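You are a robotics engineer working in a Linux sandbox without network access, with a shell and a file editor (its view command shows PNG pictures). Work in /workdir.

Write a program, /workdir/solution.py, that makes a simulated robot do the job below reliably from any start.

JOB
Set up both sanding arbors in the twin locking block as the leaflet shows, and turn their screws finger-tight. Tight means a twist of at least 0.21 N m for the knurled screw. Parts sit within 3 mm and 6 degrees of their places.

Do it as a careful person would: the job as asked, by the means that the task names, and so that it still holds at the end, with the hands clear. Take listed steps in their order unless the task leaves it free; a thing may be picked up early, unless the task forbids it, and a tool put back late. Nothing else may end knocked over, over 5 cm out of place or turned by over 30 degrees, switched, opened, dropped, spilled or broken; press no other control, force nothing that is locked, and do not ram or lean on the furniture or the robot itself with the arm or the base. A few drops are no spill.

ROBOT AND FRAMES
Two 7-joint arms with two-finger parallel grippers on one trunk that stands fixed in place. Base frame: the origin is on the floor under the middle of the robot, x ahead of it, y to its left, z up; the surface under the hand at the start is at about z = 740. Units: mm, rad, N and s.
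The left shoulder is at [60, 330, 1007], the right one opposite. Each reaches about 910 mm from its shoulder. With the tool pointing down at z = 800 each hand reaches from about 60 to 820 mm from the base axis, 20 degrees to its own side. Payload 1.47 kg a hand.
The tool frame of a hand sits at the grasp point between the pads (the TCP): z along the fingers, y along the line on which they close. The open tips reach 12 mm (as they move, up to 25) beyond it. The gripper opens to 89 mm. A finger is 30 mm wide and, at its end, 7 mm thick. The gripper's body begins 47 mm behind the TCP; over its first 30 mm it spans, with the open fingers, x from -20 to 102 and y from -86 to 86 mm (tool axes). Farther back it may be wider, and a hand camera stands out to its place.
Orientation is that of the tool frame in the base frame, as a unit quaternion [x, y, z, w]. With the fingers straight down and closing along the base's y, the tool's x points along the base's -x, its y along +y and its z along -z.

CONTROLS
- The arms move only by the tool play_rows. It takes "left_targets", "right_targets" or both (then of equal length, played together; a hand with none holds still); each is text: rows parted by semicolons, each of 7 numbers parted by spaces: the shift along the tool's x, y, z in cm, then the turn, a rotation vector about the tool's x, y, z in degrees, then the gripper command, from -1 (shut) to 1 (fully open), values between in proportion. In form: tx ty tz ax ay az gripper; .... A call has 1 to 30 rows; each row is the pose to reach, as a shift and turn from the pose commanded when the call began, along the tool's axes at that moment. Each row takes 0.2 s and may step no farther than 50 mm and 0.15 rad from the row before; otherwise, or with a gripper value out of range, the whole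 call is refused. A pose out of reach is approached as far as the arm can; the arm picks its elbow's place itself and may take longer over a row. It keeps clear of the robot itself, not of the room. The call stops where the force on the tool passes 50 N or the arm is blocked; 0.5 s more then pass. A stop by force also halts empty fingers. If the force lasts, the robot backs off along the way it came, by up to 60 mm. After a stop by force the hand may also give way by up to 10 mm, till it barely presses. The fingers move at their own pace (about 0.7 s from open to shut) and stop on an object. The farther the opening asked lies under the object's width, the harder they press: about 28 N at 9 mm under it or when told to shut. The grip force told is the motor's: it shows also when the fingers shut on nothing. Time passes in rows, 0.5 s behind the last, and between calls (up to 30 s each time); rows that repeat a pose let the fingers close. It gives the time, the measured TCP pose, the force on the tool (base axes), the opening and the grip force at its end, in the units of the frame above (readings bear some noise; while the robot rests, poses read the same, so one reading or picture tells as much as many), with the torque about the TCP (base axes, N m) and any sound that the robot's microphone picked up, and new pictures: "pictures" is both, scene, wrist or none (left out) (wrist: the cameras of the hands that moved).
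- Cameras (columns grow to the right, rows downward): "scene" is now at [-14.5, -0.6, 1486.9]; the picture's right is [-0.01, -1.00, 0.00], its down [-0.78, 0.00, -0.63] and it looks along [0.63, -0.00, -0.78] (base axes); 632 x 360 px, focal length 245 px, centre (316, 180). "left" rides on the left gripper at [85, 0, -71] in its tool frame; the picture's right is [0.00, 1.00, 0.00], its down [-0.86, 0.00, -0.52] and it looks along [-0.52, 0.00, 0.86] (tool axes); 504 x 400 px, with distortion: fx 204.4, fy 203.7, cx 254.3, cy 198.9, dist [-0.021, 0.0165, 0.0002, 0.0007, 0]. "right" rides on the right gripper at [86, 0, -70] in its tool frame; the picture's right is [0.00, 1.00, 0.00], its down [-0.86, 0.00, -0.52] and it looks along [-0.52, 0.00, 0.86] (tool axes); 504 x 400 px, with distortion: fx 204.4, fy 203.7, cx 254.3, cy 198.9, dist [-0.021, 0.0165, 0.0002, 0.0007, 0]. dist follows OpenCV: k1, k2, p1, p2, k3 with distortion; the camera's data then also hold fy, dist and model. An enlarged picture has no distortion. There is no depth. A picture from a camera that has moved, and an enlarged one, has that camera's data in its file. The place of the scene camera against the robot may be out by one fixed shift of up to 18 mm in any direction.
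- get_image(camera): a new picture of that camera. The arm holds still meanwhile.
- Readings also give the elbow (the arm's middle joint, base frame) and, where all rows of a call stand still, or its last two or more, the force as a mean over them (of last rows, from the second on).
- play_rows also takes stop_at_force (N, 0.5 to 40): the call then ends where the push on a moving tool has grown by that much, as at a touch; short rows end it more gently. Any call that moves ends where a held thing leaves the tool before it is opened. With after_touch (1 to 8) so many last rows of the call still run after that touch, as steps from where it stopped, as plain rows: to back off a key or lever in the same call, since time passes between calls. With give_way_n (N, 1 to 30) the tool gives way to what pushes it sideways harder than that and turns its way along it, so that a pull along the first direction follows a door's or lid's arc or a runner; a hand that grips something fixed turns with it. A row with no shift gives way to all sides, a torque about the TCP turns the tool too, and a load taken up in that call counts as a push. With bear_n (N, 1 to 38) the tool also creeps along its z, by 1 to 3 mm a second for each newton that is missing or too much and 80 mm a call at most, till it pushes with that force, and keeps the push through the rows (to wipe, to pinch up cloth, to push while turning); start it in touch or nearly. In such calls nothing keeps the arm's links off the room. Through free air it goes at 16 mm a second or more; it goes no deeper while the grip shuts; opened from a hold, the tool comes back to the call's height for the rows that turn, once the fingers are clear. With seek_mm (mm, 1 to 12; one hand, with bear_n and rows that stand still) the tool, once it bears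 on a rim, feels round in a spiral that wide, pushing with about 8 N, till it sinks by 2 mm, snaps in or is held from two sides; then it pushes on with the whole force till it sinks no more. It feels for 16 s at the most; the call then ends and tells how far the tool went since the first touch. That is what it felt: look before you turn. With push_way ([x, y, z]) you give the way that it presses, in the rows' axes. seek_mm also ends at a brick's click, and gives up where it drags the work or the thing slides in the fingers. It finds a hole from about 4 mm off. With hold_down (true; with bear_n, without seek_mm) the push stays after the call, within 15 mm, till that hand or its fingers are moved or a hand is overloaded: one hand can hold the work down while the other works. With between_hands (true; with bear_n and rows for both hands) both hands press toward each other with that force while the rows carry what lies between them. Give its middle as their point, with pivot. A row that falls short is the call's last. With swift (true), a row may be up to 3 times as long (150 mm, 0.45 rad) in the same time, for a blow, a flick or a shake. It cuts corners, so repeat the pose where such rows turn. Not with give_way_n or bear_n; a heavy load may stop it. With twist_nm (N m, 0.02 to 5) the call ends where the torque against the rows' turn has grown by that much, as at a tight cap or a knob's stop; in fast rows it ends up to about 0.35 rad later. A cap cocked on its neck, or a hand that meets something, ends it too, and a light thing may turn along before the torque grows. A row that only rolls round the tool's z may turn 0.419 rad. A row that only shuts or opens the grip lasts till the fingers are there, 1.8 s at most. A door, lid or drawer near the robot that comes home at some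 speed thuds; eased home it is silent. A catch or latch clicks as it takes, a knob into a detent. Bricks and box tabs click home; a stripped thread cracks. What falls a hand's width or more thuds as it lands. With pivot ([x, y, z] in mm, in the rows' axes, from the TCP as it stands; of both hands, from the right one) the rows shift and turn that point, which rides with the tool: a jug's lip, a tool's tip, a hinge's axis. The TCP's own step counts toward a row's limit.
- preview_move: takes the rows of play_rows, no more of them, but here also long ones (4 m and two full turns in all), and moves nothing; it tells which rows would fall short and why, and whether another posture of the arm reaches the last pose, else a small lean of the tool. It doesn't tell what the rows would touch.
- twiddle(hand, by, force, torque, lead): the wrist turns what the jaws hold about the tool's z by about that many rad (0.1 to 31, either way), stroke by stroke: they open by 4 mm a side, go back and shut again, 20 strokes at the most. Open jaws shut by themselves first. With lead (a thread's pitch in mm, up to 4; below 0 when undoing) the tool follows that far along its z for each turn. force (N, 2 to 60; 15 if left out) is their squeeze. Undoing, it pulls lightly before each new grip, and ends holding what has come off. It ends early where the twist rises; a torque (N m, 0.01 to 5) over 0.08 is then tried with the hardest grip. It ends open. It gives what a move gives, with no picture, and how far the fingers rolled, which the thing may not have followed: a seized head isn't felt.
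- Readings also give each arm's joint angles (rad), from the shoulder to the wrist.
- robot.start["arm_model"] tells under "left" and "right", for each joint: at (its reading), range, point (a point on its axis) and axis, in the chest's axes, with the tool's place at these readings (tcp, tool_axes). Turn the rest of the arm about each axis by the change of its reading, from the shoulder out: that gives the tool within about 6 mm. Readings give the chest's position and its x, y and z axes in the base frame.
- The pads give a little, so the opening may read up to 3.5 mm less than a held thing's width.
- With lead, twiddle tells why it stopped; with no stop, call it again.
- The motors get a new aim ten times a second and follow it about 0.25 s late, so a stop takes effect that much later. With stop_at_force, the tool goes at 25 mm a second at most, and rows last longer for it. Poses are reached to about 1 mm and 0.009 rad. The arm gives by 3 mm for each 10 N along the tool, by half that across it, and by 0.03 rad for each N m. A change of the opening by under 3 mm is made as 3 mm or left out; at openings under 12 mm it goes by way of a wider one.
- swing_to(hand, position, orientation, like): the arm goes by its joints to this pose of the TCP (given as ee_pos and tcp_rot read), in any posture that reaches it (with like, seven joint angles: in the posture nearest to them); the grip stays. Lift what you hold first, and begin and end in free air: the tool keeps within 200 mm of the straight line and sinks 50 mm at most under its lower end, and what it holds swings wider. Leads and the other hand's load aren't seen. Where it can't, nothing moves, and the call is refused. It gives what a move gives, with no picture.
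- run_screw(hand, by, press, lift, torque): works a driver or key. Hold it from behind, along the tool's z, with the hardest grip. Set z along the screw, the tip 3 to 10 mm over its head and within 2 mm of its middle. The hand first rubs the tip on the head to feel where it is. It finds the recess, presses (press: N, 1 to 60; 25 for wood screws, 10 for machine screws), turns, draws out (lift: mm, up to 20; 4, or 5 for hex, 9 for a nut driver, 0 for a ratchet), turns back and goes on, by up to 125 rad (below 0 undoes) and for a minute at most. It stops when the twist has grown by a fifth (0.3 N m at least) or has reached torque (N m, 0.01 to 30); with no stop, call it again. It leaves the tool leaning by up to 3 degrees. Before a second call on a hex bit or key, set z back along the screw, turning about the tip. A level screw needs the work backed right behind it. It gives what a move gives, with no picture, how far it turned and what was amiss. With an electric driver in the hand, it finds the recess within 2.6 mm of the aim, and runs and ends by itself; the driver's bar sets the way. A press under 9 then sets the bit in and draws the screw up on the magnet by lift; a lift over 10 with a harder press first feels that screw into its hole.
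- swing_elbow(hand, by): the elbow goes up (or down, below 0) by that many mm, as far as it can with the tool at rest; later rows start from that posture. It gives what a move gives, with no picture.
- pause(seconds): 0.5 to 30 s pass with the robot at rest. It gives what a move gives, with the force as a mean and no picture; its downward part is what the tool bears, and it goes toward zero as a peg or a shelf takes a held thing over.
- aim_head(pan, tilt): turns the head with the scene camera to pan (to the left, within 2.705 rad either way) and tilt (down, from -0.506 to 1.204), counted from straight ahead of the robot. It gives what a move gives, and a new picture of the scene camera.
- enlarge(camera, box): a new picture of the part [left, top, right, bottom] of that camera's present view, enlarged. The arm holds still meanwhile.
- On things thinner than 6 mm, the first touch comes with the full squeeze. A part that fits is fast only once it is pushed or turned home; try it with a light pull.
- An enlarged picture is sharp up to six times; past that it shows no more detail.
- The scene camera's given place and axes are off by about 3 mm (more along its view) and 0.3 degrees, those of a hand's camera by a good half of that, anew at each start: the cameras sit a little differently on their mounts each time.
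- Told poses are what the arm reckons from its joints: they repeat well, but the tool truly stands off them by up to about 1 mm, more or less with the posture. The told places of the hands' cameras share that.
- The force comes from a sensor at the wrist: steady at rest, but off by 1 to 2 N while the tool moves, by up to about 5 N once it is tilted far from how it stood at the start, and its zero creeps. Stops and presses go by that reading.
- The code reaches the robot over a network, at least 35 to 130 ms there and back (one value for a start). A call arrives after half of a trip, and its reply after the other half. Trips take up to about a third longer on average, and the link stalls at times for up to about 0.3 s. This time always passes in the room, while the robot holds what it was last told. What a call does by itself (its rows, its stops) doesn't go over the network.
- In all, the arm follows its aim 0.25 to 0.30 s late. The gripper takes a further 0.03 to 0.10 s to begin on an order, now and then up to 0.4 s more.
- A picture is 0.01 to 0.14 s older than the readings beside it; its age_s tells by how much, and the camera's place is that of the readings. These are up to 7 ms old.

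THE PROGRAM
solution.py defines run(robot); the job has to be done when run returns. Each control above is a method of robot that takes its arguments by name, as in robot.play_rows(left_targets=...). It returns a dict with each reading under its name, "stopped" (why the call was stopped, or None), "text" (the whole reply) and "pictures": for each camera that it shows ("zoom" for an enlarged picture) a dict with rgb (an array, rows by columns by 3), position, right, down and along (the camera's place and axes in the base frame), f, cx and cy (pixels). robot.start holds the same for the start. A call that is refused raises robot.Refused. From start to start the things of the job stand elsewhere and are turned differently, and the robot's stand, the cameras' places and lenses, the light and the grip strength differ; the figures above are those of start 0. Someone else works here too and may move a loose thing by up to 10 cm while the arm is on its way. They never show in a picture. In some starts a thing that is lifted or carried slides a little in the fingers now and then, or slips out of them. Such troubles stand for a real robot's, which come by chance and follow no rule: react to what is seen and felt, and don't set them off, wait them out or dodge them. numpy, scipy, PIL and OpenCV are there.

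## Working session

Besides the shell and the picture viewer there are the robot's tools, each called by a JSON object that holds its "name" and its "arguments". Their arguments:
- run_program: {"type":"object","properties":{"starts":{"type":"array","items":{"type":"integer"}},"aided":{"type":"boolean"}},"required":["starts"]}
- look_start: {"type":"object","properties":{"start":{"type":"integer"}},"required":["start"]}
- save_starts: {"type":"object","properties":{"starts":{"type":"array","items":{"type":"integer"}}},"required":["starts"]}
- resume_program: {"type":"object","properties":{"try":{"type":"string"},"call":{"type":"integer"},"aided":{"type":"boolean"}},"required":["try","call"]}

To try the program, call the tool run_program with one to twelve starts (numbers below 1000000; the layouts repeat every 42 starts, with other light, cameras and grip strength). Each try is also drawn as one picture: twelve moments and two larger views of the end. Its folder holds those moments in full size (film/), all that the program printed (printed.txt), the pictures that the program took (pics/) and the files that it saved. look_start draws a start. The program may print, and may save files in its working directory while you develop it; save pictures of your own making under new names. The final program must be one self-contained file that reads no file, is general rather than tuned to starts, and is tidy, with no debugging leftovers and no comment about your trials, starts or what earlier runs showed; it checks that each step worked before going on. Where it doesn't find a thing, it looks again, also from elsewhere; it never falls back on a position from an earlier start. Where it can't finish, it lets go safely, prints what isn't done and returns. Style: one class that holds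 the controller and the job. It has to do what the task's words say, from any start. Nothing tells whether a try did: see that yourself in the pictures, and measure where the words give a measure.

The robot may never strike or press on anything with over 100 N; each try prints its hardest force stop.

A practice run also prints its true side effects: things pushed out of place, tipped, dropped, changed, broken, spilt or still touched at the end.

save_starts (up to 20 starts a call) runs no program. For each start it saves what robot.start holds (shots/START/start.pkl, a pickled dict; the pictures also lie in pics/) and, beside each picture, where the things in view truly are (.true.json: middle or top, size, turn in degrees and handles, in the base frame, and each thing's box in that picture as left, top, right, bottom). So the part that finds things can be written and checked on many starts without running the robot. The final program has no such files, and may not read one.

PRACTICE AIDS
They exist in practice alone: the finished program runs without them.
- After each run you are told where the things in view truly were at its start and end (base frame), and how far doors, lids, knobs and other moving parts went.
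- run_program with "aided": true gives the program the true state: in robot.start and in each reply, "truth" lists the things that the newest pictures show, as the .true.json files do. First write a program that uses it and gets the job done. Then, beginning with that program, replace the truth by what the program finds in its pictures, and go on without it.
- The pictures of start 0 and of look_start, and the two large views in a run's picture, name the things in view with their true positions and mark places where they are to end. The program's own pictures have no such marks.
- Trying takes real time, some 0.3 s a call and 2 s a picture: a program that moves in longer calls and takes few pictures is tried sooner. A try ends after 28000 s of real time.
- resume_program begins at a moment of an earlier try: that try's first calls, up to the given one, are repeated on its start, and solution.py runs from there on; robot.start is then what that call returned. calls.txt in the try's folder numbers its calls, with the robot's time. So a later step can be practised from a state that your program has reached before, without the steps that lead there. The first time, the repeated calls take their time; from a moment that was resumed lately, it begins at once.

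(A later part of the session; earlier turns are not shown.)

```bash
cd /workdir && sed -n 760,1081p dev/main.py; cat dev/dbg.py dev/probe.py dev/build.sh dev/lg.sh dev/pk.sh
```

```text
        self.log("arbor seated", fit and fit[0] - top)  #DBG
        if fit is None:
            raise Missing("the arbor does not stand in its socket")
        if fit[0][2] > ARBOR_SEATED_TOP + 4:
            self.things.append(dict(kind="arbor", top=fit[0], score=1.0))
            raise Setback("the arbor has not gone down into its pocket")

    def insert_arbor(self, hand, socket, yaw, lean):
        """Lowers the held arbor into the socket, and turns it to and fro until its flats drop into the pocket."""
        self.stay(hand)
        offset = 26 * UP
        view = self.picture(hand, self.place_of(hand) + offset, 50)
        fit = self.locate(view, view["tcp"] + offset, 8, SPINDLE_RIMS, z_doubt=6.0, tilt_doubt=2.0)
        if fit:
            offset = fit[0] - view["tcp"]
        self.log("arbor in hand", offset, fit and fit[1])  #DBG
        self.move(hand, [*(socket - offset)[:2], TRAVEL_Z - 6], yaw, lean)
        seated = ARBOR_SEATED_TOP - offset[2]
        left = self.lower(hand, seated - 4, 12) - 4
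        self.log("arbor left", left)  #DBG
        for twist in (0, 6, -6, 14, -14, 25, -25):
            if left < 2.0:
                break
            self.glide(hand, self.aim[hand][0] + 2 * UP, yaw + twist, lean, twist_nm=0.4)
            self.press(hand, 9, give_way_n=3)
            left = self.place_of(hand)[2] - seated
            self.log("arbor twist", twist, left)  #DBG
        if left > 25:
            raise Setback("the arbor does not go into its socket")

    # ---------------------------------------------------------------- measuring

    def calibrate(self, hand, top):
        """Finds how the hand's camera truly sits by looking at one spindle from several sides."""
        self.rise(hand, TRAVEL_Z)
        self.opening[hand] = 60.0
        sights = []
        for roll, height in ((20, 90), (20, 38), (75, 38), (130, 38), (130, 90)):
            self.travel(hand, self.drawn_in(hand, top + height * UP), self.wrist_yaw(hand, top, roll), over=top[2] + 36)
            self.stay(hand)
            view = self.picture(hand, top, 45)
            fit = self.locate(view, top, 9, SPINDLE_RIMS, z_doubt=2.5, least=0.5)
            if fit:
                sights.append((view, fit[0] - view["eye"]))

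        def residuals(values):
            misses = []
            for view, ray in sights:
                ray = Rotation.from_rotvec(view["rot"] @ values[3:6]).apply(ray)
                miss = top + values[6:] - view["eye"] - view["rot"] @ values[:3] - ray
                range_miss = miss @ ray / (ray @ ray) * ray
                misses.extend((miss - range_miss) / 0.15 + range_miss / 1.0)
            return np.r_[misses, values[:3] / 2.0, values[3:6] / 0.004, values[8] / 0.5]

        result = least_squares(residuals, np.zeros(9), loss="soft_l1", x_scale=[1] * 3 + [0.01] * 3 + [1] * 3)
        self.log("calib", hand, result.x[:3], np.degrees(result.x[3:6]), top + result.x[6:], result.fun.round(1))  #DBG
        if len(sights) < 4 or np.abs(result.fun).max() > 10:
            raise Missing("the arbor is not where it was")
        self.camera_error[hand] = result.x[:6]

    def measure_sockets(self, hand):
        for name, socket in list(self.sockets.items()):
            self.travel(hand, self.drawn_in(hand, socket + 130 * UP))
            fit = self.locate(self.picture(hand, socket, 70), socket, 8, SOCKET_RIMS)
            if fit:
                self.sockets[name] = fit[0]

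    def stack_top_height(self, name):
        return ARBOR_SEATED_TOP - SPINDLE_LENGTH + sum(PARTS[kind]["height"] for kind in self.stacks[name])

    def look_down_on(self, hand, name):
        """Brings the open hand over an arbor, in the stance in which it brings parts there."""
        top = np.array([*self.sockets[name][:2], ARBOR_SEATED_TOP])
        self.travel(hand, top + 52 * UP, *self.stance(hand, top + 52 * UP))
        self.stay(hand)
        return top

    def measure_spindle(self, hand, name):
        """Notes where this hand sees the spindle's top, or the hole of the washer on it."""
        capped = "washer" in self.stacks[name]
        self.rise(hand, TRAVEL_Z)
        self.opening[hand] = 66.0
        top = self.look_down_on(hand, name)
        lift = (self.stack_top_height(name) - top[2]) * UP if capped else np.zeros(3)
        view = self.picture(hand, top + lift, 48)
        fit = self.locate(view, top + lift, 6, PARTS["washer"]["rims"] if capped else SPINDLE_RIMS, least=0.45)
        if fit is None:
            raise Setback(f"the top of arbor {name} is not to be seen")
        self.spindles[hand][name] = fit[0] - lift
        self.log("spindle", hand, name, fit[0])  #DBG

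    # -------------------------------------------------------------- loose parts

    def choose(self, name, kind):
        """The hand, and the part of this kind, with which the grasp is easiest."""
        if not self.search(lambda: self.known(kind)):
            raise GiveUp(f"no {kind} is to be seen")
        choices = []
        for hand in SIDE:
            lean = self.stance(hand, np.array([*self.sockets[name][:2], ARBOR_SEATED_TOP + 52]))[1]
            for thing in self.known(kind):
                own_side = SIDE[hand] * self.in_block_frame(thing["top"])[1]
                merit = self.plan_grasp(hand, thing, lean)[0] - lean + min(own_side / 30, 1) + min(own_side + 90, 0) / 5
                choices.append((merit, hand, thing))
        return max(choices, key=lambda choice: choice[0])[1:]

    def take_part(self, hand, thing, lean):
        """Picks a part up, and notes how it looks in the fingers while it still stands on its place."""
        kind, last = thing["kind"], thing["top"]
        part = PARTS[kind]
        self.rise(hand, TRAVEL_Z)
        self.opening[hand] = 89.0
        self.travel(hand, self.drawn_in(hand, [*last[:2], TRAVEL_Z]))
        self.take_stock(self.picture(hand, last, 290), last, np.array([140.0, 160.0]))
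        thing = min(self.known(kind), key=lambda other: np.linalg.norm(other["top"] - last), default=None)
        if thing is None or np.linalg.norm(thing["top"] - last) > 25:
            raise Setback(f"the {kind} is no longer there")
        merit, yaw, self.opening[hand] = self.plan_grasp(hand, thing, lean)
        self.log("plan", kind, hand, merit, yaw, lean, self.opening[hand])  #DBG
        rot = self.attitude(yaw, lean)
        grip = self.grip_place(kind, thing["top"], rot)
        self.move(hand, self.ceiling(hand, grip, rot, TRAVEL_Z - 20), yaw, lean)
        self.move(hand, grip + 100 * UP, yaw, lean)
        if self.lower(hand, grip[2] + 48, 8, step=8) > 3:
            self.failed_grasps.append((hand, yaw, thing["top"]))
            raise Missing("the hand met something on the way down")
        view = self.picture(hand, thing["top"], part["width"] + 25)
        fit = self.locate(view, thing["top"], 9, part["rims"], least=0.2)
        if fit is None or self.looks_like(view, fit[0], kind) < 0.7:
            raise Missing(f"the {kind} is no longer there")
        grip = self.grip_place(kind, fit[0], rot)
        self.move(hand, grip + 40 * UP, yaw, lean)
        if self.lower(hand, grip[2], 6) > 2:
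            self.failed_grasps.append((hand, yaw, thing["top"]))
            raise Missing("the fingers met something on the way down")
        self.grasp(hand, part["width"], yaw, lean, soft="drum" in kind)
        self.things = [other for other in self.things if other is not thing]
        place, rot = self.pose(hand)
        top = rot.T @ (fit[0] - place) * [1, 0, 1]
        seen, tipped = self.view_held(hand, kind, top)
        self.held[hand].update(seen=seen, bias=(seen - top) * [1, 0, 1], tipped=tipped)

    def view_held(self, hand, kind, expected):
        """The middle of a held part's top in the tool frame, and how far the part has tipped in the fingers."""
        part = PARTS[kind]
        self.stay(hand)
        place, rot = self.pose(hand)
        view = self.picture(hand, place + rot @ expected - part["height"] / 3 * UP, part["width"] + 22)
        fit = self.locate(view, view["tcp"] + view["rot"] @ expected, 6, part["rims"], 2.0, 3.0, least=0.2)
        if fit is None:
            self.log("NOT SEEN IN HAND")  #DBG
            raise Setback(f"the {kind} sits badly in the fingers")
        top = view["rot"].T @ (fit[0] - view["tcp"])
        tipped = float(np.degrees(np.arcsin(np.cross(UP, fit[1]) @ view["rot"][:, 1])))
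        self.log("held", kind, "expected", expected, "seen", top, "tilt", tipped, round(fit[2], 2))  #DBG
        return top, tipped

    def bring(self, name, kind):
        """Fetches a part and holds it near the arbor's top; returns the hand that has it."""
        hand, thing = self.choose(name, kind)
        top = np.array([*self.sockets[name][:2], ARBOR_SEATED_TOP])
        if hand not in self.camera_error:
            own = "A" if hand == "left" else "B"
            self.calibrate(hand, np.array([*self.sockets[own][:2], ARBOR_SEATED_TOP]))
        if name not in self.spindles[hand] or kind == "screw":
            self.measure_spindle(hand, name)
        yaw, lean = self.stance(hand, top + 52 * UP)
        self.take_part(hand, thing, lean)
        self.rise(hand, TRAVEL_Z - 15, step=25)
        self.travel(hand, top + (64 if kind == "screw" else 52) * UP, yaw, lean, over=TRAVEL_Z - 15)
        return hand

    def line_up(self, hand, name, kind, mouth, length):
        """Brings the held part's lower end just over the mouth; returns the TCP's height over that end."""
        held = self.held[hand]
        yaw, lean = self.stance(hand, np.array([*self.sockets[name][:2], ARBOR_SEATED_TOP + 52]))
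        seen, tipped = self.view_held(hand, kind, held["seen"])
        tipped -= held["tipped"]
        self.log("moved in hand", seen - held["seen"], tipped)  #DBG
        if np.linalg.norm(seen - held["seen"]) < 0.8 and abs(tipped) < 1.5:
            seen, tipped = held["seen"], 0.0
        end = self.attitude(yaw, lean - tipped) @ (seen - held["bias"]) - length * UP
        self.move(hand, mouth - end + 7 * UP, yaw, lean - tipped, step=20)
        self.log("landed off", self.place_of(hand) - (mouth - end + 7 * UP))  #DBG
        return -end[2]

    def put_on(self, name, kind):
        part = PARTS[kind]
        hand = self.bring(name, kind)
        above = self.line_up(hand, name, kind, self.spindles[hand][name], part["height"])
        seat = self.stack_top_height(name)
        entered = max(seat + 1.5, ARBOR_SEATED_TOP - 7)
        self.lower(hand, seat + above - 1.5, 7)
        self.log("left", self.place_of(hand)[2] - above - seat)  #DBG
        for _ in range(2):
            if self.place_of(hand)[2] - above > entered:
                self.press(hand, 7, seek_mm=3)
                self.log("left after seek", self.place_of(hand)[2] - above - seat)  #DBG
        if self.place_of(hand)[2] - above > entered + 1:
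            raise Setback(f"the {kind} does not go onto the spindle")
        if self.place_of(hand)[2] - above > seat + 2:
            self.lower(hand, seat + above - 1.5, 16, step=3)
            self.log("left after push", self.place_of(hand)[2] - above - seat)  #DBG
        bottom = self.place_of(hand)[2] - above
        self.set_fingers(hand, part["width"] + 12)
        self.press_home(hand, name, kind, max(bottom, seat) + part["height"])
        self.stacks[name].append(kind)

    def press_home(self, hand, name, kind, highest):
        """Sets the finger tips on the newest part, either side of the spindle, and feels that it is down."""
        spindle = self.spindles[hand][name]
        top = np.array([*spindle[:2], self.stack_top_height(name) + PARTS[kind]["height"]])
        self.rise(hand, ARBOR_SEATED_TOP + 52, step=20)
        yaw, lean = self.stance(hand, spindle + 52 * UP)
        self.opening[hand] = 27.0
        rot = self.attitude(yaw, lean)
        tip = self.tip_length(27.0)
        tips = np.array([*(tip * rot[:2, 2]), tip * rot[2, 2] - 15 * abs(rot[2, 0])])
        self.move(hand, spindle + 16 * UP - tips, yaw, lean, step=20)
        self.stay(hand)
        self.lower(hand, top[2] - tips[2] - 3, 5)
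        gap = self.place_of(hand)[2] + tips[2] - top[2]
        self.log("touch", kind, gap, self.state[hand + "_ft_force"])  #DBG
        for force in (12, 24, 38):
            if gap > 1.0:
                self.press(hand, force)
                gap = self.place_of(hand)[2] + tips[2] - top[2]
                self.log("pressed", force, gap)  #DBG
        self.rise(hand, ARBOR_SEATED_TOP + 52, step=20)
        self.set_fingers(hand, 66.0)
        view = self.picture(hand, top, PARTS[kind]["width"] + 25)
        self.log("placed", kind, self.looks_like(view, top, kind))  #DBG

    # ------------------------------------------------------------------- screws

    def start_screw(self, name):
        hand = self.bring(name, "screw")
        washer = np.array([*self.spindles[hand][name][:2], self.stack_top_height(name)])
        above = self.line_up(hand, name, "screw", washer, SCREW_LENGTH)
        depth = 16 - self.lower(hand, washer[2] + above - 16, 5, step=3)
        self.log("screw depth", depth)  #DBG
        if depth < 10:
            self.press(hand, 6, seek_mm=3)
            depth = washer[2] + above - self.place_of(hand)[2]
            self.log("screw depth after seek", depth)  #DBG
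        if depth < 8:
            raise Setback("the screw does not go into its hole")
        self.set_fingers(hand, 42.0)
        self.rise(hand, washer[2] + 70, step=15)

    def tighten(self, name):
        hand = "left" if name == "A" else "right"
        part = PARTS["screw"]
        washer = np.array([*self.sockets[name][:2], self.stack_top_height(name)])
        top = washer + 25 * UP
        yaw = self.wrist_yaw(hand, top, 100)
        tight = False
        for _ in range(8):
            self.rise(hand, top[2] + 45, step=15)
            self.opening[hand] = 44.0
            self.travel(hand, self.drawn_in(hand, top + 45 * UP), yaw, over=top[2] + 45)
            self.stay(hand)
            fit = self.locate(self.picture(hand, top, 55), top, 4, part["rims"], z_doubt=4.0, least=0.2)
            if fit is None:
                raise Missing("the screw is not to be seen")
            top = fit[0]
            self.log("screw top", top - washer)  #DBG
            if tight:
                return
            grip = self.grip_place("screw", top, DOWN)
            self.move(hand, grip + 25 * UP, yaw)
            self.lower(hand, grip[2], 6)
            self.state = self.robot.twiddle(hand=hand, by=31, force=15, torque=TIGHT_NM, lead=THREAD_PITCH)
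            self.aim[hand] = self.pose(hand)
            self.opening[hand] = self.state[hand + "_grip_width"]
            self.dbg_state(hand, self.state.get("fingers rolled"))  #DBG
            self.log("TWIDDLE", self.state.get("fingers rolled"), self.state.get("strokes"), self.state["stopped"])  #DBG
            tight = "twist" in (self.state["stopped"] or "")
        raise Setback("the screw does not get tight")

    # ------------------------------------------------------------------ the job

    def attempt(self, name, kind):
        steps = {"arbor": self.seat_arbor, "screw": self.start_screw, "tightening": self.tighten}
        for _ in range(8):
            try:
                self.log("=== STEP", name, kind)  #DBG
                for hand in SIDE:
                    if self.is_tangled(hand, 1.5):
                        self.untangle(hand)
                return steps[kind](name) if kind in steps else self.put_on(name, kind)
            except Setback as setback:
                reason = setback
                self.log("SETBACK", repr(setback))  #DBG
                self.dbg_scene()  #DBG
                carrying = [hand for hand in SIDE if self.held[hand]]
                for hand in carrying:
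                    self.put_back(hand)
                if carrying or isinstance(setback, Missing):
                    self.survey()
        raise GiveUp(f"{kind} for {name}: {reason}")

    def run(self):
        self.to_do = [("B", "arbor"), ("A", "arbor"), *RECIPE,
                      ("A", "screw"), ("A", "tightening"), ("B", "screw"), ("B", "tightening")]
        try:
            for hand in SIDE:
                self.untangle(hand)
            if not self.search(lambda: self.sockets):
                raise GiveUp("the locking block is not to be seen")
            while self.to_do:
                self.attempt(*self.to_do[0])
                self.to_do.pop(0)
        except (GiveUp, Setback, self.robot.Refused) as trouble:
            print(f"Stopped: {trouble}. Not done: " + ", ".join(f"{kind} on {name}" for name, kind in self.to_do))
        for hand in SIDE:
            self.park(hand)
        self.dbg_scene()  #DBG


def run(robot):
    ArborJob(robot).run()


np.set_printoptions(precision=2, suppress=True, linewidth=250, legacy='1.25')
_L = open('log.txt', 'w')
def _log(self, *a):
    print('[%d]' % self.state.get('clock', 0), *[round(float(x), 2) if isinstance(x, (float, np.floating)) else x for x in a], file=_L); _L.flush()
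def _st(self, h, opt):
    r = self.state
    self.log('  .', h[0], r[h + '_ee_pos'], 'yaw %.0f' % self.yaw_of(h), 'F', r[h + '_ft_force'], 'Tz', r[h + '_torque'][2], 'w', r[h + '_grip_width'], r[h + '_gripper_force'], 'j', np.round(r[h + '_joint angles'], 1).tolist(), opt or '', (r['stopped'] or '')[:130], r.get('sound', '') or r.get('heard', ''))
    for k in r:
        if k not in _keys:
            _keys.add(k); self.log('  . newkey', k, str(r[k])[:80].replace('\n', ' '))
    for l in r['text'].split('\n'):
        if any(w in l for w in ('sound', 'heard', 'thud', 'click', 'crack')): self.log('SOUND', l)
_keys = set()
_n = [0]
def _pic(self, h, t):
    _n[0] += 1; self.log('  . pic', _n[0], h)
def _scene(self):
    c = self.robot.get_image(camera='scene')['pictures']['scene']
    v = np.array([560, 0, 800.]) - c['position']; z = v @ c['along']
    u, w = c['cx'] + c['f'] * (v @ c['right']) / z, c['cy'] + c['f'] * (v @ c['down']) / z
    self.robot.enlarge(camera='scene', box=[int(u - 110), int(w - 62), int(u + 110), int(w + 62)]); _n[0] += 1
ArborJob.log = _log; ArborJob.dbg_state = _st; ArborJob.dbg_pic = _pic; ArborJob.dbg_scene = _scene

class Probe(ArborJob):
    def __init__(self, robot, opening):
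        self.robot = robot; self.state = robot.start
        self.aim = {h: self.pose(h) for h in SIDE}
        self.opening = dict(opening); self.held = {h: None for h in SIDE}
        self.roll_zero = {'left': -2.4, 'right': -2.4}
        self.shoulder = {h: np.array([60, 330 * SIDE[h], 1007.]) for h in SIDE}
#!/bin/bash
cd /workdir
if [ "$1" = final ]; then grep -v '#DBG$' dev/main.py > solution.py; else cat dev/main.py dev/dbg.py $1 > solution.py; fi
python3 -m py_compile solution.py
#!/bin/bash
# short log of a run
grep -v '^\[[0-9]*\]   \.' /workdir/runs/$1/log.txt | grep '^\[' | grep -v "\] locate\|\] stock\|\] flats\|\] plan\|\] held\|\] spindle\|\] carry${2:+\\|$2}" | cut -c1-${3:-170}
#!/bin/bash
# pk.sh run scale cols n1 n2 ...: montage of the n-th zoom pictures
r=$1; sc=$2; c=$3; shift 3
ls /workdir/runs/$r/pics/*zoom.png | sort -V > /tmp/l.txt
python3 /tmp/mont.py /tmp/m.png $c $sc $(for n in "$@"; do sed -n "${n}p" /tmp/l.txt; done)
```

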